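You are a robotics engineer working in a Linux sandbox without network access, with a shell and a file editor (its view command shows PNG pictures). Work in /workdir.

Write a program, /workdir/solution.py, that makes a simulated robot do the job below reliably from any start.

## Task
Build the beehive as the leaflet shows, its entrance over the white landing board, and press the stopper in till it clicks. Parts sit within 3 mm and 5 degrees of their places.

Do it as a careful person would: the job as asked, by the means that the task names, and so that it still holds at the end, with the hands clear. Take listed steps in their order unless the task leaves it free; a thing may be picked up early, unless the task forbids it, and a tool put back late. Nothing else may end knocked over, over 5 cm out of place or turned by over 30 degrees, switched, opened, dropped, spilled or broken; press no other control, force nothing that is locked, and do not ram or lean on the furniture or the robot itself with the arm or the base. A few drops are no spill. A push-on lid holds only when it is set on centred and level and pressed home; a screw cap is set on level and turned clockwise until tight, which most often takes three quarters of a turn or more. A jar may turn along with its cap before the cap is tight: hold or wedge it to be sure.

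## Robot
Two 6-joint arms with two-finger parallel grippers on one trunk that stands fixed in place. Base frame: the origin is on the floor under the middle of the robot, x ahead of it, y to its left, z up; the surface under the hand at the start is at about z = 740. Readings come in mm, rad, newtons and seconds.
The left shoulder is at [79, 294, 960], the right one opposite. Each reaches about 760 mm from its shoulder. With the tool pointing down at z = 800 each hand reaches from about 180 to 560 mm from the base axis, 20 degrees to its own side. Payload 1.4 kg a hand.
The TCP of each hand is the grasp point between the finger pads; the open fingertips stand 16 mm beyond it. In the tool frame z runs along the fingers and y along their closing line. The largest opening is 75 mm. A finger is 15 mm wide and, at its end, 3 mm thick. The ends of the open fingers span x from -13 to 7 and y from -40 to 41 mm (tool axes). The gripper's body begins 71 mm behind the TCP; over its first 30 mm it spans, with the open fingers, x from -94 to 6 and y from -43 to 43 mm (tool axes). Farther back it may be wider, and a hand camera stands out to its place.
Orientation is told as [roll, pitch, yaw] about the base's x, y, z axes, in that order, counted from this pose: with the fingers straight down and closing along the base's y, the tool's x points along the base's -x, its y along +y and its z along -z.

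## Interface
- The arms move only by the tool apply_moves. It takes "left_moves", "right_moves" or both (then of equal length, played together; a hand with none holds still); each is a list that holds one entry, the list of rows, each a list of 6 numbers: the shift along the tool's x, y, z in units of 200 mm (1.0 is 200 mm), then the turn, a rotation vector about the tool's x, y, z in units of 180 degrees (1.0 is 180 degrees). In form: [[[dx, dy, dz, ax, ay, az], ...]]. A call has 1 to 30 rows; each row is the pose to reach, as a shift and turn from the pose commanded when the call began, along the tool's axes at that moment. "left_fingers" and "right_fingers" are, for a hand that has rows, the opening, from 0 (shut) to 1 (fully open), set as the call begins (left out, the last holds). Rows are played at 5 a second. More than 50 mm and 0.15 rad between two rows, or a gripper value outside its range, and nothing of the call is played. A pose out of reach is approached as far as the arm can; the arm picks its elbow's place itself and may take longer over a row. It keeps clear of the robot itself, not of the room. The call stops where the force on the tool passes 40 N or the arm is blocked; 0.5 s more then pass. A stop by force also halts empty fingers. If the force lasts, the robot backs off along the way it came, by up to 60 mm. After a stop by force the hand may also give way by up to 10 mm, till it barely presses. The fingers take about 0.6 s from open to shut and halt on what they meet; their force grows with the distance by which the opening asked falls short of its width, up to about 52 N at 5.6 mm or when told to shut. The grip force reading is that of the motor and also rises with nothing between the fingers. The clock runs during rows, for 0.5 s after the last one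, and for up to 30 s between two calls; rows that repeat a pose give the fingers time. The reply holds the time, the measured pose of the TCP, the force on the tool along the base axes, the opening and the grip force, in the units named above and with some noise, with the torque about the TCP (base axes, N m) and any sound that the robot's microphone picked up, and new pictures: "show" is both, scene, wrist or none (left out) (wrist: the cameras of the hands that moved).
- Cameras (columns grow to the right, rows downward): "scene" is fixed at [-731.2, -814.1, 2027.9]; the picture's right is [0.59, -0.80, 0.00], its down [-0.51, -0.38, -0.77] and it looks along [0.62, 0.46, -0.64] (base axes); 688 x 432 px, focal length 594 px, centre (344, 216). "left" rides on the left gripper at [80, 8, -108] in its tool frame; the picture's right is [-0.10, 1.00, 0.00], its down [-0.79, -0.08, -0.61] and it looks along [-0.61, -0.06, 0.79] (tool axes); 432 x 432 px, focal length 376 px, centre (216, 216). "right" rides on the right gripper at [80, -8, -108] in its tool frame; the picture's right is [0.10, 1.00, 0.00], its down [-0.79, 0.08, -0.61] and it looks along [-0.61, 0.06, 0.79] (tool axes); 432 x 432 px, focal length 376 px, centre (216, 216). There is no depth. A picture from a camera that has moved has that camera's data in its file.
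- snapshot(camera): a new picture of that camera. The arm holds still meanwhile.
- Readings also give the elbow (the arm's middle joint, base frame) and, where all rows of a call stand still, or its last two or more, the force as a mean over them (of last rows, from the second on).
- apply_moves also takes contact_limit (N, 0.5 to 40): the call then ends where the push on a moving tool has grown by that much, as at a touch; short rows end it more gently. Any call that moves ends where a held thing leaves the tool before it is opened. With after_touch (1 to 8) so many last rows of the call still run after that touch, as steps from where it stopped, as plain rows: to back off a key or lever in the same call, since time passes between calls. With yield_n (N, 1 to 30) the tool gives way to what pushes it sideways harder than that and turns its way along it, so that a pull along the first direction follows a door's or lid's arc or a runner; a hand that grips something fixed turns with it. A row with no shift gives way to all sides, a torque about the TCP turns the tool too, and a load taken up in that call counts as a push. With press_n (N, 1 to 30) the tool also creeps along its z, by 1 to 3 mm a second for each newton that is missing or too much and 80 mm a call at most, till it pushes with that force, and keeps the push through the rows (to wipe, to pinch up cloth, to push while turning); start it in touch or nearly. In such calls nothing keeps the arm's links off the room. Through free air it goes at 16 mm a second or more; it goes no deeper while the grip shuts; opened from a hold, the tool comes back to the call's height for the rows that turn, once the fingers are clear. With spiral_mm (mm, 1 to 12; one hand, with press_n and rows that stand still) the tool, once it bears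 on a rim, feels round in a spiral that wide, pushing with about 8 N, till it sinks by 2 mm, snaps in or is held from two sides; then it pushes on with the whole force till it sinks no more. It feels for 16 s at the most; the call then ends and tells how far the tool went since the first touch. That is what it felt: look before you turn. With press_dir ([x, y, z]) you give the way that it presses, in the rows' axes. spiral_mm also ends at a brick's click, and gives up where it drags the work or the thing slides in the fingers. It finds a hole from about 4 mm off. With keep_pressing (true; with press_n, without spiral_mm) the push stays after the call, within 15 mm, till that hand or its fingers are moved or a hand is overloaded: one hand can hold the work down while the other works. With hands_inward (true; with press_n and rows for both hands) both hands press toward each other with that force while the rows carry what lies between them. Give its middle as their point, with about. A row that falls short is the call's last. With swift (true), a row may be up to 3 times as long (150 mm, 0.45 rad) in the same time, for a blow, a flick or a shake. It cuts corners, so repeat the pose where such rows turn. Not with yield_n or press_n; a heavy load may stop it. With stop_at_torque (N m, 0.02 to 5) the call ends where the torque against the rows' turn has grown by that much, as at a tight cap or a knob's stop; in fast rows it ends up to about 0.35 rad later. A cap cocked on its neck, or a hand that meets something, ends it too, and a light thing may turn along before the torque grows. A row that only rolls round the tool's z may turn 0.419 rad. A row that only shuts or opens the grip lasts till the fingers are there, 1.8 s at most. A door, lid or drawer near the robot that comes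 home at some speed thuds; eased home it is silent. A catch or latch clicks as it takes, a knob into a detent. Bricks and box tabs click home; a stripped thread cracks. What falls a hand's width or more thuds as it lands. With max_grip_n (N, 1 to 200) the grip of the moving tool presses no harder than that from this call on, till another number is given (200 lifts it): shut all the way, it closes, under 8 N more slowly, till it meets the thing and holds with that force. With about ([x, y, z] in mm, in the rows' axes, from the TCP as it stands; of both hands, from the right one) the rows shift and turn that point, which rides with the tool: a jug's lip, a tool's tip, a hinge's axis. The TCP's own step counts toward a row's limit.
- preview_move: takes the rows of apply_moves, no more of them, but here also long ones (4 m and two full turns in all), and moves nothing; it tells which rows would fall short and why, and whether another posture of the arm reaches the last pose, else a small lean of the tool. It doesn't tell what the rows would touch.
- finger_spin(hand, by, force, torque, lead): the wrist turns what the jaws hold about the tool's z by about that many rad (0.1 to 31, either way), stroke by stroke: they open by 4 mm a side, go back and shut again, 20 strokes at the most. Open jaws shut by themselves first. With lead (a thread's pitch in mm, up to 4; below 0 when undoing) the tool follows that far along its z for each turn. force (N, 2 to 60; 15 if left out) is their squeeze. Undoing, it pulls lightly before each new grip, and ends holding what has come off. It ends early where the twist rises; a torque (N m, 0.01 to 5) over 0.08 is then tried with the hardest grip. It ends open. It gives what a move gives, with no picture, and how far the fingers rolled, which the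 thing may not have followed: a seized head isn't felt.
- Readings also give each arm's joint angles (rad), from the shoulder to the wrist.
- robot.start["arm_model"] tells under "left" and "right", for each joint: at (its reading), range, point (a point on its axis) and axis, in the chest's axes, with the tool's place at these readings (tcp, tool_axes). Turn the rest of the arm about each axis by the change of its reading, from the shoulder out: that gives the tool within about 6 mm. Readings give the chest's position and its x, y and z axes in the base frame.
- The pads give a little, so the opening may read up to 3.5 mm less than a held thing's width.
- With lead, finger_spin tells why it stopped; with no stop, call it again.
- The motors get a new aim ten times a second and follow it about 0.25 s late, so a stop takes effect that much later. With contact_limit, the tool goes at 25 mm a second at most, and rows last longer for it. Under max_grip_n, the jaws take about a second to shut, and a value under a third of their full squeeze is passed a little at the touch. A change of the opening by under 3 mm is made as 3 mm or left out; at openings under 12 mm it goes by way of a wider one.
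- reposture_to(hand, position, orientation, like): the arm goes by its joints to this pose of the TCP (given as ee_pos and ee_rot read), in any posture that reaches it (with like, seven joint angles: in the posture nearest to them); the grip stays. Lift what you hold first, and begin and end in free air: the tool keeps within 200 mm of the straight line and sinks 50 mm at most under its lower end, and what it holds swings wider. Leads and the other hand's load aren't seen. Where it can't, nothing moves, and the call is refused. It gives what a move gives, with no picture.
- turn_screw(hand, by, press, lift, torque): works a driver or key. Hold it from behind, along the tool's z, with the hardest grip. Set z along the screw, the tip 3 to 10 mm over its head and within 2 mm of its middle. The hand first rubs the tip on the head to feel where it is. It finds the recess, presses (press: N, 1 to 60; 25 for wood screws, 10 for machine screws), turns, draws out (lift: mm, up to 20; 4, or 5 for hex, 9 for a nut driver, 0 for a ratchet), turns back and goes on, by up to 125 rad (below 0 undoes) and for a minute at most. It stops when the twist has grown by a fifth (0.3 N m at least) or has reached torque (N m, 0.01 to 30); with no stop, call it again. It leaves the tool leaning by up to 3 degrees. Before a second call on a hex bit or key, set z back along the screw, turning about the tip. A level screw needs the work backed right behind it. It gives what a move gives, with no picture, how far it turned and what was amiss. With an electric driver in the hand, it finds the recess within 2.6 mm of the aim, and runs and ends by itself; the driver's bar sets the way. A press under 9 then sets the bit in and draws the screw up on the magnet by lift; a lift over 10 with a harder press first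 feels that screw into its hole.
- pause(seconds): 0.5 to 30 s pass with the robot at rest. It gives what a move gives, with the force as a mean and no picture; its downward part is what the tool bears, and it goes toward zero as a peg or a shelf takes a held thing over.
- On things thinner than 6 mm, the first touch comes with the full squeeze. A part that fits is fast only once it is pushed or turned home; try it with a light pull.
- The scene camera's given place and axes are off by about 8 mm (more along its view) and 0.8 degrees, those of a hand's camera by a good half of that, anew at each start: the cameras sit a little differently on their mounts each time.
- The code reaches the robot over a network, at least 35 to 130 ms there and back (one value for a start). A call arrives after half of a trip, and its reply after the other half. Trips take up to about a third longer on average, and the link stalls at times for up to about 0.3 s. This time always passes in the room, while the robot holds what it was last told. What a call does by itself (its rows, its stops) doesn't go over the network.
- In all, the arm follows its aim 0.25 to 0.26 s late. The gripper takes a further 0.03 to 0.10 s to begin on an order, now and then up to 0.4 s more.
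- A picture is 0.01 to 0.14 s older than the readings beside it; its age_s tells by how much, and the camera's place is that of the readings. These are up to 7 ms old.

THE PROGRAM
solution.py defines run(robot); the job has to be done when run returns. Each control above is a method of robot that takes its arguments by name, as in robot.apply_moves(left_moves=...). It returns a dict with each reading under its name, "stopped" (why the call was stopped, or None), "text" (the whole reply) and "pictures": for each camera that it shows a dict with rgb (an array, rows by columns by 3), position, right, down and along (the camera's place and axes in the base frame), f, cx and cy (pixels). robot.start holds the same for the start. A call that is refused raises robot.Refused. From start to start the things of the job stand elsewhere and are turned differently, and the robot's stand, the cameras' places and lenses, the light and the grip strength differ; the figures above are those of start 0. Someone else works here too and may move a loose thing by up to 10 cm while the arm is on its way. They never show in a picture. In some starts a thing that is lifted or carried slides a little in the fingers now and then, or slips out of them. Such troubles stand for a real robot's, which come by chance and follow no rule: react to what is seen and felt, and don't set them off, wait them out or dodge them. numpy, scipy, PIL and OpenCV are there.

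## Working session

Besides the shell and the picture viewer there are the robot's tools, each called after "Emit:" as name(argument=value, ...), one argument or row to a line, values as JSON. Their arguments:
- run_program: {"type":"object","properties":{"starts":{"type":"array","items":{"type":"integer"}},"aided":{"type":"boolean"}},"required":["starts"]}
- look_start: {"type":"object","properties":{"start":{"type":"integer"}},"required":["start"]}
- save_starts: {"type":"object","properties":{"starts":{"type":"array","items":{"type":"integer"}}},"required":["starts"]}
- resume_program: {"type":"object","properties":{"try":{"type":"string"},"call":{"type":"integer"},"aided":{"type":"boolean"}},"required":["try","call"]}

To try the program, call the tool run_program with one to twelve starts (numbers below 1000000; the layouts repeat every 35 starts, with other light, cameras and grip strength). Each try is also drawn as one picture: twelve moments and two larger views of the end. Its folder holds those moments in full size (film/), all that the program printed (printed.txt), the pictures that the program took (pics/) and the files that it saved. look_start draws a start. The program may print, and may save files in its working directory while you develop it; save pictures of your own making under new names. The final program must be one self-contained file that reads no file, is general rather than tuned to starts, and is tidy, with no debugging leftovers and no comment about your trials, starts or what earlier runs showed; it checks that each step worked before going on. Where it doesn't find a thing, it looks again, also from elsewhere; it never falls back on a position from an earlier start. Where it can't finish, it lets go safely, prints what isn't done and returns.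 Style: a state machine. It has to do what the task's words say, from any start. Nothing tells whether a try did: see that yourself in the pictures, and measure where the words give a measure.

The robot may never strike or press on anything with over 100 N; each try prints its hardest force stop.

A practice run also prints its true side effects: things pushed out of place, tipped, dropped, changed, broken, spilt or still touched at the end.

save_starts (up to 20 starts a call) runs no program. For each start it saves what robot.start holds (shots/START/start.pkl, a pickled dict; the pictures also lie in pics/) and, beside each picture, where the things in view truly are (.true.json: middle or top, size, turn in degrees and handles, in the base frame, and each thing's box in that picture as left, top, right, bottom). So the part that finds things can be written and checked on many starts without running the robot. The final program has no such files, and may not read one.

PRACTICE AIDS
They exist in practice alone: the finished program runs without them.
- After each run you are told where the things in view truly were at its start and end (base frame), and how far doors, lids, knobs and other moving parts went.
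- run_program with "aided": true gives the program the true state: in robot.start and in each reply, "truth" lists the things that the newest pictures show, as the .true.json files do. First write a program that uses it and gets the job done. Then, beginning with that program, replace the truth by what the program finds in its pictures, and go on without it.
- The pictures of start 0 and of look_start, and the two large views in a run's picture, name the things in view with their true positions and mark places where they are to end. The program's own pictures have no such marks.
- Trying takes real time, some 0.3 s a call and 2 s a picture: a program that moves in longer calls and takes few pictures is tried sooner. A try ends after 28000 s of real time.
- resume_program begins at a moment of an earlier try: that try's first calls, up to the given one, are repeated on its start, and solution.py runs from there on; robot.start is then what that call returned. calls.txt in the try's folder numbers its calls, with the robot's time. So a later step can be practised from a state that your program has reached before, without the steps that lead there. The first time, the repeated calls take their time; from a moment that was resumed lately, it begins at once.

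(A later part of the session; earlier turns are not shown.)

Emit:
run_program(
  starts=[53,46,68,51],
  aided=true,
)

```text
start 53: the program ran to its end; ended at 740 s after 305 calls; force stops 0; side effects: none; picture: runs/050_start53/film.png
truly, at the start (base frame, mm): hive floor middle [436.0, 138.0, 759.0], turned -91.0 degrees; yellow nest box middle [255.0, 324.0, 770.0], turned -76.0 degrees; entrance spout middle [332.0, -63.0, 753.0], turned 71.0 degrees; brood divider middle [219.0, 42.0, 752.0], turned -163.0 degrees; green brood box middle [432.0, 339.0, 770.0], turned -85.0 degrees; blue honey box middle [433.0, 548.0, 763.0], turned 72.0 degrees; feeder cup middle [319.0, -356.0, 753.0], turned 88.0 degrees; feeder cup middle [285.0, -198.0, 753.0], turned 146.0 degrees; red hive roof middle [578.0, -230.0, 758.0], turned 176.0 degrees; vent stopper middle [482.0, -99.0, 753.0], turned -143.0 degrees; stopper holder middle [370.0, -295.0, 748.0], turned -90.0 degrees; leaflet middle [683.0, 114.0, 873.0], turned -87.0 degrees
truly, at the end (base frame, mm): hive floor middle [436.0, 138.0, 759.0], turned -91.0 degrees; yellow nest box middle [451.0, 138.0, 798.0], turned -91.0 degrees; entrance spout middle [380.0, 139.0, 791.0], turned -91.0 degrees; green brood box middle [451.0, 138.0, 848.0], turned -91.0 degrees; blue honey box middle [450.0, 138.0, 891.0], turned -91.0 degrees; red hive roof middle [450.0, 138.0, 922.0], turned -91.0 degrees; vent stopper middle [450.0, 138.0, 924.0], turned -113.0 degrees; stopper holder middle [370.0, -295.0, 748.0], turned -90.0 degrees
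FINISH #303 t=736 
real 1809 cpu 64 sim 740.3 calls 306 pics 141

start 46: the program ran to its end; ended at 619 s after 254 calls; force stops 0; side effects: none; picture: runs/050_start46/film.png
truly, at the start (base frame, mm): hive floor middle [367.0, 124.0, 759.0], turned -84.0 degrees; yellow nest box middle [232.0, 322.0, 770.0], turned 94.0 degrees; entrance spout middle [223.0, -250.0, 753.0], turned 23.0 degrees; brood divider middle [222.0, -80.0, 752.0], turned 87.0 degrees; green brood box middle [452.0, 347.0, 770.0], turned -84.0 degrees; blue honey box middle [265.0, 581.0, 763.0], turned -134.0 degrees; feeder cup middle [557.0, -281.0, 753.0], turned 65.0 degrees; feeder cup middle [300.0, -403.0, 753.0], turned 104.0 degrees; red hive roof middle [452.0, -126.0, 758.0], turned -101.0 degrees; vent stopper middle [635.0, -284.0, 753.0], turned 174.0 degrees; stopper holder middle [370.0, -295.0, 748.0], turned -90.0 degrees; leaflet middle [684.0, 162.0, 873.0], turned -90.0 degrees
truly, at the end (base frame, mm): hive floor middle [367.0, 124.0, 759.0], turned -84.0 degrees; yellow nest box middle [382.0, 125.0, 798.0], turned -84.0 degrees; entrance spout middle [311.0, 117.0, 791.0], turned -84.0 degrees; green brood box middle [382.0, 125.0, 848.0], turned -84.0 degrees; blue honey box middle [382.0, 125.0, 891.0], turned 96.0 degrees; red hive roof middle [381.0, 125.0, 922.0], turned -84.0 degrees; vent stopper middle [381.0, 125.0, 924.0], turned -139.0 degrees; stopper holder middle [370.0, -295.0, 748.0], turned -90.0 degrees
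FINISH #252 t=615 
real 1515 cpu 57 sim 619.1 calls 255 pics 126

start 68: the program ran to its end; ended at 562 s after 226 calls; force stops 0; side effects: none; picture: runs/050_start68/film.png
truly, at the start (base frame, mm): hive floor middle [367.0, 71.0, 759.0], turned -93.0 degrees; yellow nest box middle [244.0, 272.0, 770.0], turned -102.0 degrees; entrance spout middle [333.0, -487.0, 753.0], turned -145.0 degrees; brood divider middle [242.0, -95.0, 752.0], turned 173.0 degrees; green brood box middle [463.0, 265.0, 770.0], turned -85.0 degrees; blue honey box middle [408.0, 500.0, 763.0], turned 13.0 degrees; feeder cup middle [472.0, -285.0, 753.0], turned 67.0 degrees; feeder cup middle [194.0, -185.0, 753.0], turned -87.0 degrees; red hive roof middle [450.0, -147.0, 758.0], turned -12.0 degrees; vent stopper middle [282.0, -266.0, 753.0], turned -51.0 degrees; stopper holder middle [370.0, -345.0, 748.0], turned -90.0 degrees
truly, at the end (base frame, mm): hive floor middle [368.0, 71.0, 759.0], turned -93.0 degrees; yellow nest box middle [383.0, 70.0, 798.0], turned -94.0 degrees; entrance spout middle [311.0, 74.0, 791.0], turned -95.0 degrees; green brood box middle [383.0, 69.0, 848.0], turned -94.0 degrees; blue honey box middle [383.0, 69.0, 891.0], turned -94.0 degrees; red hive roof middle [382.0, 69.0, 922.0], turned -94.0 degrees; vent stopper middle [382.0, 69.0, 924.0], turned -87.0 degrees; stopper holder middle [370.0, -345.0, 748.0], turned -90.0 degrees
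FINISH #224 t=557 
real 1295 cpu 58 sim 561.7 calls 227 pics 112

start 51: the program ran to its end; ended at 210 s after 72 calls; force stops 0; side effects: none; picture: runs/050_start51/film.png
truly, at the start (base frame, mm): hive floor middle [340.0, 120.0, 759.0], turned -90.0 degrees; yellow nest box middle [242.0, 315.0, 770.0], turned -73.0 degrees; entrance spout middle [293.0, -2.0, 753.0], turned -168.0 degrees; brood divider middle [243.0, -217.0, 752.0], turned -23.0 degrees; green brood box middle [487.0, 345.0, 770.0], turned 15.0 degrees; blue honey box middle [390.0, 578.0, 763.0], turned -24.0 degrees; feeder cup middle [203.0, -88.0, 753.0], turned 12.0 degrees; feeder cup middle [487.0, -237.0, 753.0], turned -138.0 degrees; red hive roof middle [491.0, -73.0, 758.0], turned -94.0 degrees; vent stopper middle [662.0, -171.0, 753.0], turned -3.0 degrees; stopper holder middle [370.0, -295.0, 748.0], turned -90.0 degrees; leaflet middle [698.0, 108.0, 873.0], turned -88.0 degrees
truly, at the end (base frame, mm): hive floor middle [340.0, 120.0, 759.0], turned -90.0 degrees; yellow nest box middle [355.0, 120.0, 798.0], turned -90.0 degrees; entrance spout middle [186.0, 0.0, 753.0], turned 179.0 degrees; brood divider middle [243.0, -217.0, 752.0], turned -23.0 degrees; green brood box middle [487.0, 345.0, 770.0], turned 15.0 degrees; blue honey box middle [390.0, 578.0, 763.0], turned -24.0 degrees; feeder cup middle [189.0, -87.0, 753.0], turned 13.0 degrees; feeder cup middle [487.0, -237.0, 753.0], turned -138.0 degrees; red hive roof middle [491.0, -73.0, 758.0], turned -94.0 degrees; vent stopper middle [662.0, -171.0, 753.0], turned -3.0 degrees; stopper holder middle [370.0, -295.0, 748.0], turned -90.0 degrees
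Not done: the vent stopper is not in its place.
real 449 cpu 64 sim 209.7 calls 73 pics 42
```

```bash
cd /workdir; for s in 53 46 68; do echo "=== $s"; grep -A4 -E "^INJECT|^DRAW" runs/050_start$s/out.txt | grep -E "INJECT|DRAW|pinched|NOTE|FIND" | cut -c1-140 | head -30; grep NOTE runs/050_start$s/out.txt | cut -c1-200; done; echo; grep INJECT runs/050_start51/out.txt | cut -c1-150; sed -n '/yellow nest box is/,$p' runs/050_start51/out.txt | cut -c1-160 | head -50
```

```text
=== 53
INJECT plate entrance spout [333.1 -63.5 753. ] -> 178 [([174.0, -60.0, 753.0], 90.0, 0)]
INJECT plate feeder cup [ 320.1 -359.   753.6] -> 178 [([177.0, -354.0, 753.0], 88.0, 0), ([285.0, -198.0, 753.0], 146.0, 0)]
INJECT plate feeder cup [ 286.1 -200.1  753.5] -> 185 [([177.0, -354.0, 753.0], 88.0, 0), ([183.0, -197.0, 753.0], 146.0, 0)]
DRAW #68 t=173 
  pinched 25.8 [ 0.4  0.5 -0.   0.1  0.1 -0.2]
DRAW #167 t=412 
  pinched 27.6 [-0.4 -1.6  0.  -0.  -0.1  0.2]
DRAW #196 t=486 
  pinched 27.5 [ 0.   0.7 -0.2  0.1 -0.1  0. ]
   NOTE call 284 stopped in row 7 (left hand): the arm was blocked (hand on something outside); 
   NOTE call 300 heard: snap
=== 46
INJECT plate entrance spout [ 222.  -253.7  753. ] -> 187 [([176.0, -237.0, 753.0], -3.0, 0)]
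INJECT plate feeder cup [ 298.4 -407.4  753.5] -> 178 [([557.0, -281.0, 753.0], 65.0, 0), ([182.0, -405.0, 753.0], 104.0, 0)]
DRAW #67 t=177 
  pinched 39.0 [-0.4  0.7 -0.5 -0.1 -0.1 -0.1]
DRAW #172 t=428 
  pinched 27.0 [ 0.4  1.2  0.6 -0.1  0.2 -0.1]
   NOTE call 249 heard: snap
=== 68
INJECT plate feeder cup [ 195.4 -186.7  753.5] -> 180 [([472.0, -285.0, 753.0], 67.0, 0), ([179.0, -185.0, 753.0], -87.0, 0)]
INJECT plate vent stopper [ 284.1 -267.6  753. ] -> 175 [([175.0, -265.0, 753.0], -52.0, 0)]
DRAW #140 t=349 
  pinched 27.4 [ 0.5  0.8 -0.2  0.1  0.2 -0.2]
DRAW #187 t=466 
  pinched 25.1 [ 1.4  0.4 -0.6 -0.   0.3 -0. ]
   NOTE call 221 heard: snap

INJECT plate entrance spout [294.5  -0.9 752.9] -> 178 [([186.0, 0.0, 753.0], 179.0, 0)]
INJECT plate feeder cup [203.8 -88.1 753.5] -> 190 [([189.0, -87.0, 753.0], 13.0, 0), ([487.0, -237.0, 753.0], -138.0, 0)]
144 s: the yellow nest box is in its place.
CHOOSE #57 t=144 
  plan cost 7.6 left tilt 0 hold 0 to [331.1 325. ]
APPROACH #57 t=144 entrance spout
  seen GONE [-0.  -0.1 -0.  -0.  -0.  -0. ]
CHOOSE #58 t=152 
FIND #58 t=152 
CHOOSE #62 t=165 
DRAW #62 t=165 
  pincher 0 cost inf [-9.  5. -8.] [70.  0.  0.] 55.5105625683863
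CHOOSE #62 t=165 
DRAW #62 t=165 
  pincher 0 cost inf [-9.  5. -8.] [70.  0.  0.] 55.5105625683863
CHOOSE #62 t=165 
DRAW #62 t=165 
  pincher 0 cost inf [-9.  5. -8.] [70.  0.  0.] 55.5105625683863
CHOOSE #62 t=165 
DRAW #62 t=165 
  pincher 0 cost inf [-9.  5. -8.] [70.  0.  0.] 55.5105625683863
CHOOSE #62 t=165 
TOW #62 t=165 
  puller cost -1.7 tilt 0 [-60.7  38.4  13.7 -52.2  -0.1  39. ] [[  6.7 -15.6  -9. ]
 [  9.6  84.3 -12. ]]
  tight path -11.0 room -2.0 True
CHOOSE #65 t=179 
TOW #65 t=179 
  puller cost -1.6 tilt 0 [-60.7  38.4  13.6 -52.2  -0.1  39. ] [[  6.7 -15.6  -9. ]
 [  9.6  84.3 -12. ]]
CHOOSE #66 t=184 
TOW #66 t=184 
  puller cost -1.7 tilt 0 [-60.7  38.4  13.7 -52.2  -0.1  39. ] [[  6.7 -15.6  -9. ]
 [  9.6  84.3 -12. ]]
CHOOSE #67 t=189 
TOW #67 t=189 
  puller cost -2.0 tilt 0 [-60.7  38.4  13.6 -52.2  -0.1  39. ] [[  6.7 -15.6  -9. ]
 [  9.7  84.3 -12. ]]
CHOOSE #68 t=194 
TOW #68 t=194 
  puller cost -2.2 tilt 0 [-60.7  38.4  13.6 -52.2  -0.2  39. ] [[  6.7 -15.6  -9. ]
 [  9.7  84.3 -12. ]]
CHOOSE #69 t=198 
TOW #69 t=198 
  puller cost -2.3 tilt 0 [-60.7  38.4  13.6 -52.2  -0.2  39. ] [[  6.7 -15.6  -9. ]
 [  9.7  84.3 -12. ]]
CHOOSE #70 t=203 
TOW #70 t=203 
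  tight path -5.5 room 8.0 True
Not done: the entrance spout is not in its place.
Not done: the brood divider is not in its place.
Not done: the green brood box is not in its place.
```

```bash
cd /workdir; ls; cat dev/inject.txt; wc -l dev/src/*; ls runs | tail -20
```

```text
dev
mk.sh
pics
runs
shots
solution.py
start0
tools_sum.py
plate
   181 dev/src/a_geometry.py
   258 dev/src/b_models.py
    96 dev/src/c_belief.py
   186 dev/src/d_arm.py
   225 dev/src/e_vision.py
   457 dev/src/f_scene.py
   353 dev/src/g_planner.py
   576 dev/src/h_task.py
  2332 total
045_start129
045_start130
045_start131
045_start134
045_start141
045_start142
046_start123
047_start0
047_start11
047_start16
047_start33
048_start0
048_start17
048_start42
048_start53
049_start0
050_start46
050_start51
050_start53
050_start68
```

```bash
cd /workdir; cat dev/src/h_task.py
```

```text
# ---------------------------------------------------------------- the job

# Where each hand looks over the table: x, y, z, bearing, tilt in degrees. The first is its place of rest.
SURVEY = {
    "left": ((215, 520, 985, 0.2, 0), (320, 540, 1005, 0.15, 8), (370, 340, 1005, 0, 8),
             (235, 340, 985, 0, -3), (235, 110, 985, -0.1, -3), (350, 110, 1005, -0.1, 8)),
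    "right": ((225, -430, 985, 0, -2), (370, -430, 1005, 0, 8), (370, -250, 1005, 0, 8),
              (235, -250, 985, 0, -3), (225, -80, 985, 0.15, -2), (330, -70, 1005, 0.1, 8)),
}
# Offsets of the tries to find a seat's mouth: along the camera's view, where it is least sure, and across.
FEELS = np.array([(0, 0), (0, 0), (-1.7, 0), (1.7, 0), (0, 1.5), (0, -1.5), (-3.2, 0), (3.2, 0)])
PRESS_FORCES = {SPOUT: (4.5,), STOPPER: (14, 20, 25, 30, 35, 39, 43)}
TOW_FORCE, GENTLE_GRIP, FULL_GRIP = 0.8, 10, 200
SETTLING = np.array([1, 1, 1.5, 0.02, 0.02, 0.02])
SEAT_PLAY = np.array([0.6, 0.6, 0.15, 0.002, 0.002, 0.007])


class State(enum.Enum):
    SURVEY = "survey"
    CLEAR = "clear"
    CHOOSE = "choose"
    FIND = "find"
    EXAMINE = "examine"
    TOW = "tow"
    DRAW = "draw"
    APPROACH = "approach"
    GRASP = "grasp"
    CARRY = "carry"
    ALIGN = "align"
    INSERT = "insert"
    PARK = "park"
    RELEASE = "release"
    CHECK = "check"
    PRESS = "press"
    SQUARE = "square"
    LOST = "lost"
    FINISH = "finish"


# How often one step may come to these states. The hands are empty in all of them.
PATIENCE = {State.FIND: 5, State.EXAMINE: 10, State.TOW: 6, State.APPROACH: 14, State.PRESS: 5, State.SQUARE: 5}


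class Builder:
    """The state machine. Each state is a method that returns the next one."""

    def __init__(self, robot):
        self.scene = Scene(robot)
        self.belief, self.planner = self.scene.belief, Planner(self.scene)
        self.part = self.leg = self.view = None
        self.late_parts = [thing for thing in self.scene.things if thing.kind in LATE_HEIGHTS]
        self.begin_step()

    def run(self, state=State.SURVEY):
        while state is not None:
            DEBUG and TRACE(self, state)
            self.visits[state] += 1
            if self.visits[state] > PATIENCE.get(state, np.inf):
                state = State.FINISH
            state = getattr(self, state.value)()

    def begin_step(self):
        self.visits, self.strays = collections.Counter(), []
        self.grips_tried, self.eyes_tried, self.places_tried = [], [], []

    def steps_left(self):
        return ASSEMBLY[len(self.scene.hive()) - 1:]

    def seat(self):
        """The part that takes the next one, and the pose of that one in its frame."""
        _, taker, place = self.steps_left()[0]
        return next(thing for thing in self.scene.hive() if thing.kind is taker), shift(place)

    # ---- moves

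    @staticmethod
    def post(arm, number):
        *place, bearing, tilt = SURVEY[arm.side][number]
        return solve_joints(arm.root, tool_pose(place, bearing, rad(tilt))) + arm.errors[0]

    def retire(self, arm):
        """Take an arm to its place of rest."""
        for _ in range(3):
            if norm(arm.joints - self.post(arm, 0)) > 0.2:
                arm.follow(self.planner.path(arm, self.post(arm, 0), arm.opening)[0])
                arm.rest()

    def travel(self, arm, joints, opening=None, show=False):
        """Take an arm anywhere, with the other one out of the way. Tells whether it got there."""
        joints = arm.within_limits(joints)
        self.retire(self.scene.other(arm))
        for _ in range(2):
            path, free = self.planner.path(arm, joints, max(arm.opening, opening or 0))
            if not free:
                break
            arm.follow(path, 0.7 if arm.load else 1.0, opening=opening, show=show)
            if arm.load and not self.holding():
                break
            if norm(arm.joints - joints) < 0.12:
                return True
        return False

    @staticmethod
    def line(arm, tool, count=12):
        """Joint angles along the straight way from where the tool is to a pose."""
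        step = as_step(inv(arm.pose) @ tool)
        tools = np.array([arm.pose @ as_pose(share * step) for share in np.linspace(0, 1, count + 1)[1:]])
        return arm.within_limits(arm.solve(tools))

    def reach(self, arm, tool, tolerance=np.inf):
        """Go straight to a pose close by and come to rest there."""
        path = self.line(arm, tool)
        arm.follow(path, 0.35)
        for _ in range(3):
            arm.settle(path[-1], show=True)
            if norm(arm.pose[:3, 3] - tool[:3, 3]) < tolerance:
                break

    def withdraw(self, arm):
        """Draw the fingers up and away, and look at what they leave."""
        arm.follow(self.line(arm, shift(HOVER * upward(arm.pose)) @ arm.pose), 0.35, show=True)
        return self.look(arm)

    def look(self, arm):
        """Study the arm's newest picture. Gives what it tells of the part in hand or in question."""
        if arm.side not in arm.reply["pictures"]:
            arm.play([arm.aim], show=True)
        if arm.side not in arm.reply["pictures"]:
            return Verdict.HIDDEN
        self.view = self.scene.observe(arm, [self.part, self.scene.top()])
        return self.view.verdicts[self.part]

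    def look_at(self, distance, merit=None):
        """Look at where the part is, or was, from a side not yet tried."""
        target = self.part.shape.middle(self.part.pose)
        arm, joints = self.planner.viewpoint(target, distance, merit, self.eyes_tried)
        if arm is None:
            return Verdict.HIDDEN
        self.eyes_tried.append((chain(arm.parent.pose, joints)[-1] @ arm.camera.local)[:3, 3])
        return self.look(arm) if self.travel(arm, joints, FULL_OPENING, show=True) else Verdict.HIDDEN

    def holding(self):
        return abs(self.leg.arm.opening - self.leg.width + 1) < 5

    def depth(self):
        """How far the part has to travel into the place that it is bound for."""
        return 0 if self.leg.base is WORLD else self.part.kind.depth

    def misplacement(self, goal):
        """The part's shift and turn from a pose, leaving out a turn that makes no difference."""
        gap = inv(goal) @ self.part.pose
        turns = self.part.kind.turns
        spare = np.round(heading(gap) * turns / (2 * np.pi)) * 2 * np.pi / turns if turns else heading(gap)
        return as_step(gap @ turn(Z, -spare))

    def shortfall(self):
        """How far the part still has to go into its seat."""
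        return -self.misplacement(self.leg.goal())[:3] @ self.part.kind.entry

    def tool_for(self, back):
        """The tool's pose that holds the part so far back from its goal."""
        return shift(-back * self.leg.way(self.part.kind)) @ self.leg.goal() @ inv(self.part.local)

    def ease(self, back, force, aside=np.zeros(3), hold=6, **options):
        """Take the part to so far back from its goal with rocking joints, and then push it on."""
        arm, tool = self.leg.arm, shift(aside) @ self.tool_for(back)
        path = self.line(arm, tool, 3 + int(norm(tool[:3, 3] - arm.pose[:3, 3]) / 3))
        pushes = np.r_[np.zeros(len(path)), np.minimum(np.arange(1, hold + 4) / hold, 1)]
        arm.sway(np.vstack([path, [path[-1]] * (hold + 3)]), [1.7] * (len(path) + hold) + [1.3, 0.8, 0],
                 np.outer(pushes, force * self.leg.way(self.part.kind)), **options)

    # ---- states

    def survey(self):
        """Look over the whole table with both hands."""
        views = []
        for arm in self.scene.arms[::-1]:
            for number, post in enumerate(SURVEY[arm.side]):
                self.travel(arm, self.post(arm, number), FULL_OPENING if post[-1] > 5 else 0, show=True)
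                if arm.side in arm.reply["pictures"]:
                    views.append(View(arm))
        present = [(arm.motors, arm.sense) for arm in self.scene.arms]
        self.scene.digest_survey(views)
        for arm, (motors, arm.sense) in zip(self.scene.arms, present):
            arm.arrive(motors)
        return State.CHOOSE

    def clear(self):
        """While the hive is low, move aside a part that it would shut in later."""
        self.part = self.late_parts[-1]
        if not (self.part.known or self.visits[State.FIND]):
            return State.FIND
        possible = self.part.known and self.scene.floor.known and self.visits[State.APPROACH] < 4
        self.leg = self.planner.clearing(self.part) if possible else None
        DEBUG and self.leg and print('  clearing', self.leg.arm.side, 'to', self.leg.place[:2, 3])
        if self.leg is not None:
            return State.APPROACH
        self.late_parts.pop()
        self.begin_step()
        return State.CHOOSE

    def choose(self):
        """Pick the next part and plan how to carry it."""
        if self.late_parts:
            return State.CLEAR
        if not self.steps_left():
            return State.FINISH
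        parts = [thing for thing in self.scene.things if thing.kind is self.steps_left()[0][0] and not thing.seated]
        for self.part in (self.scene.top(), max(parts, key=lambda thing: (thing.known, thing is self.part))):
            if not self.part.known:
                return State.FIND
            if not self.part.facing_known():
                return State.EXAMINE
        base, seat = self.seat()
        error = self.misplacement(base.pose @ seat)
        hanging = self.part.kind is SPOUT and norm(error[:3]) < 16 and norm(error[3:]) < 0.6
        if hanging and self.leg and self.leg.base is base:
            self.belief.rehang(self.part, base)
            return State.PRESS
        if self.part.tucked_away() and self.visits[State.DRAW] < 4:
            return State.DRAW
        self.leg = self.planner.first_leg(self.part, base, seat, self.grips_tried)
        if self.leg is None:
            return State.TOW
        DEBUG and print(self.leg.arm.side, 'tilt %.0f' % np.degrees(TILTS[self.leg.choice[1] % len(TILTS)]), 'hold', self.leg.choice[1] // len(TILTS), 'to', 'seat' if self.leg.base else self.leg.place[:2, 3])
        return State.APPROACH

    def find(self):
        """Look round where the part last was, then over the whole table."""
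        part, attempt = self.part, self.visits[State.FIND]
        for distance in (300, 330, 250) if part.pose[Z, 3] > 0 else ():
            if self.look_at(distance) is Verdict.SEEN:
                self.eyes_tried = []
                return State.CHOOSE
        for arm in sorted(self.scene.arms, key=lambda arm: (arm.hand > 0) == (part in self.scene.small)):
            for number in range(len(SURVEY[arm.side])):
                aside = np.array([0.15, 0, 0, 0, 0, 0]) * (-1) ** attempt
                self.travel(arm, self.post(arm, number) + aside, FULL_OPENING * (attempt % 2), show=True)
                if self.look(arm) is Verdict.SEEN:
                    return State.CHOOSE
        part.fallen = not part.seated
        return State.CHOOSE

    def examine(self):
        """Look at a part from where its pegs and its ends show."""
        def ends_on(eye):
            return 3 * abs(unit(carry(inv(self.part.pose), eye[None])[0])[Y])

        self.look_at(260, ends_on)
        return State.CHOOSE

    def tow(self):
        """Draw a part that no grip reaches nearer, with the shut fingertips bearing lightly behind it."""
        part = self.part
        for _ in range(2):
            before, (arm, tools) = part.pose, self.planner.puller(part)
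            if arm is None or not self.travel(arm, arm.solve(lift(30) @ tools[0]), 0, show=True):
                part.known = False
                return State.FIND
            if self.look(arm) is not Verdict.SEEN or norm((part.pose - before)[:3, 3]) > 30:
                return State.CHOOSE
        DEBUG and print('  seen', (part.pose - before)[:3, 3])
        self.reach(arm, lift(8) @ shift((part.pose - before)[:3, 3]) @ tools[0])
        if self.look(arm) is not Verdict.GONE and norm((part.pose - before)[:3, 3]) < 12:
            first, last = shift((part.pose - before)[:3, 3]) @ tools
            for tool in (first, last):
                path = self.line(arm, tool)
                arm.follow(path + arm.give(path[-1], -TOW_FORCE * AXES[Z]), 0.15)
            path = self.line(arm, last @ shift([0, 0, -25]))
            arm.sway(path, [1.5] * len(path))
            self.belief.restart(part, shift((last - first)[:3, 3] * (1, 1, 0)) @ part.pose, ON_TABLE)
            part.fallen = part.kind.core is not None
        self.withdraw(arm)
        return State.CHOOSE

    def draw(self):
        """Pinch a part at the robot's base plate gently, however it is turned, and slide it into the open."""
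        part, before = self.part, self.part.pose
        arm, opening, tools = self.planner.pincher(part)
        if arm is None or not self.travel(arm, arm.solve(tools[0]), opening):
            return State.CHOOSE
        self.reach(arm, tools[0], 2.5)
        self.look(arm)
        moved = part.shape.middle(part.pose) - part.shape.middle(before)
        DEBUG and print('  seen', self.view.verdicts[part].name, moved)
        if not part.known or norm(moved) > 12:
            return State.CHOOSE
        _, first, last = shift(moved) @ tools
        self.reach(arm, first)
        arm.set_fingers(0, max_grip_n=GENTLE_GRIP)
        DEBUG and print('  pinched', arm.opening, as_step(inv(first) @ arm.pose) * D6)
        arm.follow(self.line(arm, last), 0.2)
        pulled = (last - first)[:3, 3] * (1, 1, 0) * (arm.opening > 5)
        arm.set_fingers(opening, max_grip_n=FULL_GRIP)
        self.belief.restart(part, shift(pulled) @ part.pose, ON_TABLE)
        part.known, part.fallen = False, part.kind.core is not None
        self.withdraw(arm)
        return State.CHOOSE

    def approach(self):
        """Bring the open fingers round the part, making sure at each stop that it is still there."""
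        arm, part, grip = self.leg.arm, self.part, self.leg.grip
        before, up, confirmed = part.pose, upward(part.pose @ grip), False
        clear = min(((carry(before, part.shape.points) - (before @ grip)[:3, 3]) @ up).max() + 24, HOVER)
        if not self.travel(arm, arm.solve(shift(HOVER * up) @ before @ grip), self.leg.width + OPEN_GAP, show=True):
            self.grips_tried.append(self.leg.choice)
            return State.CHOOSE
        for height in (clear, 0):
            verdict = self.look(arm)
            moved = as_step(inv(before) @ part.pose)
            DEBUG and print('  seen', verdict.name, moved * D6)
            if not part.known or norm(moved[:3]) > 12 or part.kind.turns and abs(moved[5]) > 0.2:
                return State.CHOOSE
            confirmed = verdict is Verdict.SEEN or confirmed and verdict is Verdict.HIDDEN
            if not (height or confirmed):
                self.grips_tried.append(self.leg.choice)
                part.known = False
                return State.FIND
            if not part.kind.turns:
                self.belief.reframe(part, turn(Z, -moved[5]))
            self.reach(arm, shift(height * up) @ part.pose @ grip, 4 if height else 2.2)
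        return State.GRASP

    def grasp(self):
        """Shut the fingers, lift the part and see how it lies in them."""
        arm, part, grip = self.leg.arm, self.part, self.leg.grip
        self.look(arm)
        between = part.known and norm((part.pose @ grip)[:3, 3] - arm.pose[:3, 3]) < 6
        DEBUG and print('  off grip', self.view.verdicts[part].name, as_step(inv(part.pose @ grip) @ arm.pose) * D6)
        if between:
            arm.set_fingers(0)
        if not (between and self.holding()):
            self.grips_tried.append(self.leg.choice)
            arm.set_fingers(self.leg.width + OPEN_GAP)
            self.scene.unsettle(part)
            self.withdraw(arm)
            return State.CHOOSE
        self.scene.take(arm, part, grip)
        DEBUG and setattr(self, 'local', part.local)
        overhang = 5 - TRUNK.distance(carry(lift(35) @ part.pose, part.shape.points)).min()
        if overhang > 0:
            arm.follow(self.line(arm, shift([overhang, 0, 2]) @ arm.pose), 0.2)
        arm.follow(self.line(arm, lift(35) @ arm.pose), 0.3, show=True)
        if not self.holding():
            return State.LOST
        verdict, self.strays = self.look(arm), []
        DEBUG and print('  in hand', verdict.name, arm.opening, as_step(part.local @ inv(self.local)) * D6)
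        return State.PARK if verdict is Verdict.AMISS and self.visits[State.PARK] < 2 else State.CARRY

    def carry(self):
        """Take the part over its goal, by way of a place from which to see that the hive is still there."""
        arm, scene, goal = self.leg.arm, self.scene, self.leg.goal()
        hover = lift(30) @ self.tool_for(self.depth() + 8)
        if self.leg.base is WORLD:
            if not self.travel(arm, arm.solve(hover)) and self.holding():
                if self.visits[State.PARK] < 8:
                    return State.PARK
                arm.follow(self.planner.path(arm, arm.solve(hover), arm.opening)[0], 0.3)
            return State.ALIGN if self.holding() else State.LOST
        lookout = self.planner.lookout(self.view, hover)
        arrived = self.travel(arm, arm.solve(lookout), show=True)
        if not self.holding():
            return State.LOST
        self.look(arm)
        verdicts = [self.view.verdicts.get(thing) for thing in scene.large if thing.seated]
        DEBUG and print('  carried', arrived, (lookout - hover)[:3, 3], self.view.verdicts[self.part].name, [v.name[0] for v in verdicts], as_step(inv(goal) @ self.leg.goal()) * D6)
        if Verdict.SEEN not in verdicts and set(verdicts) != {Verdict.HIDDEN} and self.visits[State.PARK] < 2:
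            scene.top().known = False
        if not (arrived and scene.top().known and scene.top().facing_known() and self.planner.allows(self.leg)):
            return State.PARK
        if norm(self.leg.goal()[:3, 3] - goal[:3, 3]) > 15 and self.visits[State.CARRY] < 20:
            return State.CARRY
        if lookout is not hover:
            arrived = self.travel(arm, arm.solve(lift(30) @ self.tool_for(self.depth() + 8)))
        if not self.holding():
            return State.LOST
        return State.ALIGN if arrived else State.PARK

    def align(self):
        """Hold the part just short of its seat, and measure it and the hive in one picture."""
        arm, kind, back = self.leg.arm, self.part.kind, self.depth() + (6 if self.leg.base is WORLD else 4)
        rise = self.planner.rise_to_see(arm, self.tool_for(back))
        arm.follow(self.line(arm, lift(rise) @ self.tool_for(back)), 0.3)
        for _ in range(4):
            arm.settle(arm.within_limits(arm.solve(lift(rise) @ self.tool_for(back))), show=True)
            if not self.holding():
                return State.LOST
            self.look(arm)
            error = self.misplacement(lift(rise) @ self.leg.goal())
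            DEBUG and print('  align', rise or '', self.view.verdicts[self.part].name[0], self.leg.base and self.view.verdicts[self.leg.base].name[0], error * D6, '+-', np.sqrt(np.diag(self.belief.doubt(self.leg.base, self.part)))[:3], TRUTH(self))
            if self.leg.base is WORLD:
                return State.INSERT
            if not self.scene.top().known:
                return State.PARK
            if norm(np.cross(error[:3], kind.entry)) < 2.5 and norm(error[3:]) < 0.02:
                break
            if norm(error[:3]) > back + 8 or norm(error[3:]) > 0.08:
                arm.follow(self.line(arm, lift(rise + 12) @ self.tool_for(back + 4)), 0.3)
        if rise:
            arm.follow(self.line(arm, self.tool_for(back)), 0.2)
            arm.settle(arm.solve(self.tool_for(back)))
        return State.INSERT if self.planner.allows(self.leg) else State.PARK

    def insert(self):
        """Feel for the seat's mouth with a light push; once the part is in it, take it home."""
        arm, kind = self.leg.arm, self.part.kind
        if self.leg.base is WORLD:
            self.ease(-1, 2 + 10 * kind.mass, hold=2)
            return State.RELEASE
        force, way = 4.0 if kind.entry[Z] else 2.0, self.leg.way(kind)
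        across = unit(np.cross(way, arm.pose[:3, 3] - arm.camera.pose[:3, 3]))
        sideways = np.array([np.cross(across, way), across])
        # The push makes the soft arm stray from its aim, much the same way each time.
        aim = FEELS[len(self.strays)] - sum(self.strays) / (len(self.strays) + 0.3)
        if self.shortfall() > kind.depth / 2:
            self.ease(kind.depth - 3, force, aim @ sideways)
        self.strays.append(np.clip(sideways @ (self.part.pose - self.leg.goal())[:3, 3] - aim, -4, 4))
        DEBUG and print('  mouth', self.misplacement(self.leg.goal()) * D6, TRUTH(self))
        if self.holding() and self.shortfall() < kind.depth - 3:
            for force in (force + 10 * kind.mass,) if kind.entry[Z] else (3, 4, 5):
                self.ease(0 if kind.entry[Z] else -2, force, hold=3, show=True)
                self.look(arm)
                DEBUG and print('  home', self.misplacement(self.leg.goal()) * D6, TRUTH(self))
                if not self.holding() or self.shortfall() < 1:
                    break
            if self.holding() and self.shortfall() < (3 if kind.back is None else kind.depth / 2):
                return State.RELEASE
        if not self.holding():
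            return State.LOST
        verdict = self.view.verdicts.get(self.leg.base)
        if len(self.strays) < (2 if verdict is Verdict.AMISS else len(FEELS)):
            return State.ALIGN
        self.leg.base.known = verdict is Verdict.SEEN
        return State.PARK

    def park(self):
        """Put the held part down on the table, to take it anew."""
        arm = self.leg.arm
        if self.shortfall() < self.depth() + 6 and norm(self.misplacement(self.leg.goal())[:3]) < 30:
            arm.follow(self.line(arm, shift(-self.depth() * self.leg.way(self.part.kind)) @ arm.pose), 0.3)
        self.grips_tried.append(self.leg.choice)
        self.leg = self.planner.parking(self.leg, self.places_tried)
        self.places_tried.append(self.leg.place[:3, 3])
        return State.CARRY

    def release(self):
        """Let go of the part without dragging it."""
        arm, part = self.leg.arm, self.part
        self.belief.rehang(part, self.leg.base)
        arm.load = None
        arm.arrive(arm.motors)
        arm.sway([arm.joints] * 4, [1.2, 1.0, 0.6, 0])
        arm.set_fingers(self.leg.width + RELEASE_GAP)
        if self.leg.base is WORLD:
            gap = part.pose @ inv(self.leg.place)
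            pose = turn(Z, heading(gap)) @ self.leg.place
            pose[:2, 3] = part.pose[:2, 3]
            self.belief.restart(part, pose, ON_TABLE / [5, 5, 1, 1, 1, 3])
            part.fallen = lean(pose) > 0.01
            part.known = not part.fallen
        else:
            self.belief.loosen(part, SETTLING)
        self.withdraw(arm)
        return State.CHOOSE if self.leg.base is WORLD else State.CHECK

    def check(self):
        """Measure the released part against its seat."""
        part, kind, leg = self.part, self.part.kind, self.leg
        verdicts, outward = [self.view.verdicts.get(part)], unit(1.5 * AXES[Z] - leg.way(kind))
        while len(verdicts) < 4 and Verdict.SEEN not in verdicts:
            verdicts.append(self.look_at(220, lambda eye: 8 * unit(eye - part.pose[:3, 3]) @ outward))
        error = self.misplacement(leg.goal())
        DEBUG and print('  check', [v.name[0] for v in verdicts], error * D6, TRUTH(self))
        if Verdict.SEEN not in verdicts and Verdict.GONE in verdicts:
            return State.LOST
        aside = norm(np.cross(error[:3], kind.entry))
        if kind.back is None:
            if self.shortfall() > 3.5 or aside > 4 or norm(error[3:]) * part.shape.radius() > 5:
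                self.belief.rehang(part, WORLD)
                part.fallen = True
                return State.CHOOSE
            self.belief.absorb(leg.base, part, part.local @ inv(as_pose(error)), np.diag(SEAT_PLAY ** -2), np.zeros(6))
        elif self.shortfall() > kind.depth - 3 or aside > 6:
            return State.LOST
        elif kind is STOPPER:
            if not any(arm.clicked for arm in self.scene.arms):
                return State.PRESS
        elif self.shortfall() > 2:
            return State.PRESS
        elif (self.visits[State.PRESS] > self.visits[State.SQUARE]
              or max(self.shortfall() / 1.1, abs(error[4]) / 0.06) > 1 + 0.4 * self.visits[State.SQUARE]):
            return State.SQUARE
        print(f"{leg.arm.reply['clock']:.0f} s: the {kind.name} is in its place.")
        part.seated, part.fallen = True, False
        self.begin_step()
        for arm in self.scene.arms:
            arm.clicked = False
        return State.CHOOSE

    def press(self):
        """Push the part home with the shut fingertips; the stopper harder and harder, till it clicks."""
        part, way = self.part, self.leg.way(self.part.kind)

        def spot():
            return carry(part.pose, np.array([part.kind.back]))[0]

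        arm, tool = self.planner.pusher(spot(), way, max(PRESS_FORCES[part.kind]))
        if arm is None:
            return State.CHECK
        DEBUG and print('  pusher', arm.side, 'tilt %.0f' % np.degrees(lean(tool @ DOWN)))
        touch = shift(-spot()) @ tool
        if not self.travel(arm, arm.solve(shift(spot() - 15 * way + (0, 0, 30)) @ touch), 0, show=True):
            return State.CHECK
        self.look(arm)
        self.reach(arm, shift(spot() - 12 * way) @ touch)
        self.look(arm)
        self.reach(arm, shift(spot() - 3 * way) @ touch, 1.5)
        joints, pushed = arm.solve(shift(spot() + self.shortfall() * way) @ touch), 0
        for force in PRESS_FORCES[part.kind]:
            whole = arm.sway([joints] * 7, [1.0] * 6 + [0], np.outer(np.r_[np.linspace(pushed, force, 6), force], way))
            pushed = force * whole
            DEBUG and print('  press', force, as_step(inv(shift(spot()) @ touch) @ arm.pose) * D6, arm.reply[arm.side + '_ft_force'])
            if arm.clicked or not whole:
                break
        arm.sway([joints] * 8, [0] * 8, np.outer(np.linspace(pushed, 0, 8), way))
        arm.follow(self.line(arm, shift(spot() - 12 * way) @ touch), 0.3)
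        self.belief.loosen(part, SETTLING)
        self.withdraw(arm)
        return State.CHECK

    def square(self):
        """Take the spout again where it hangs, which turns it square, to push it on. It binds if it is pulled."""
        arm, leg = self.leg.arm, self.leg

        def tool(height):
            pose = shift(-(self.shortfall() + 1) * leg.way(SPOUT)) @ leg.goal() @ leg.grip
            return shift(height * upward(pose)) @ pose

        if not self.travel(arm, arm.solve(tool(HOVER)), leg.width + OPEN_GAP, show=True):
            return State.CHECK
        for height in (25, 0):
            self.look(arm)
            self.reach(arm, tool(height), 3 if height else 1.5)
        arm.set_fingers(0)
        if not self.holding():
            return State.LOST
        self.scene.take(arm, self.part, leg.grip)
        self.strays = []
        return State.INSERT

    def lost(self):
        """The part has left the fingers or its seat: it has to be found again."""
        part, arm = self.part, self.leg.arm
        middle = part.shape.middle(part.pose)
        tops = [thing.pose[Z, 3] + top for thing in self.scene.large for top in thing.shape.boxes[:, 1, Z]
                if thing is not part and norm(thing.pose[:2, 3] - middle[:2]) < 110]
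        landing = max([top for top in tops if top < middle[Z]] + [TABLE])
        self.belief.restart(part, shift([*middle[:2], landing]), ON_TABLE)
        arm.load, part.known, part.fallen = None, False, True
        arm.arrive(arm.motors)
        arm.set_fingers(self.leg.width + OPEN_GAP)
        self.withdraw(arm)
        return State.CHOOSE

    def finish(self):
        """Take the hands clear, and tell what is left undone."""
        for arm in self.scene.arms:
            self.retire(arm)
        for kind, _, _ in self.steps_left():
            print(f"Not done: the {kind.name} is not in its place.")
        return None


def run(robot):
    Builder(robot).run()
```

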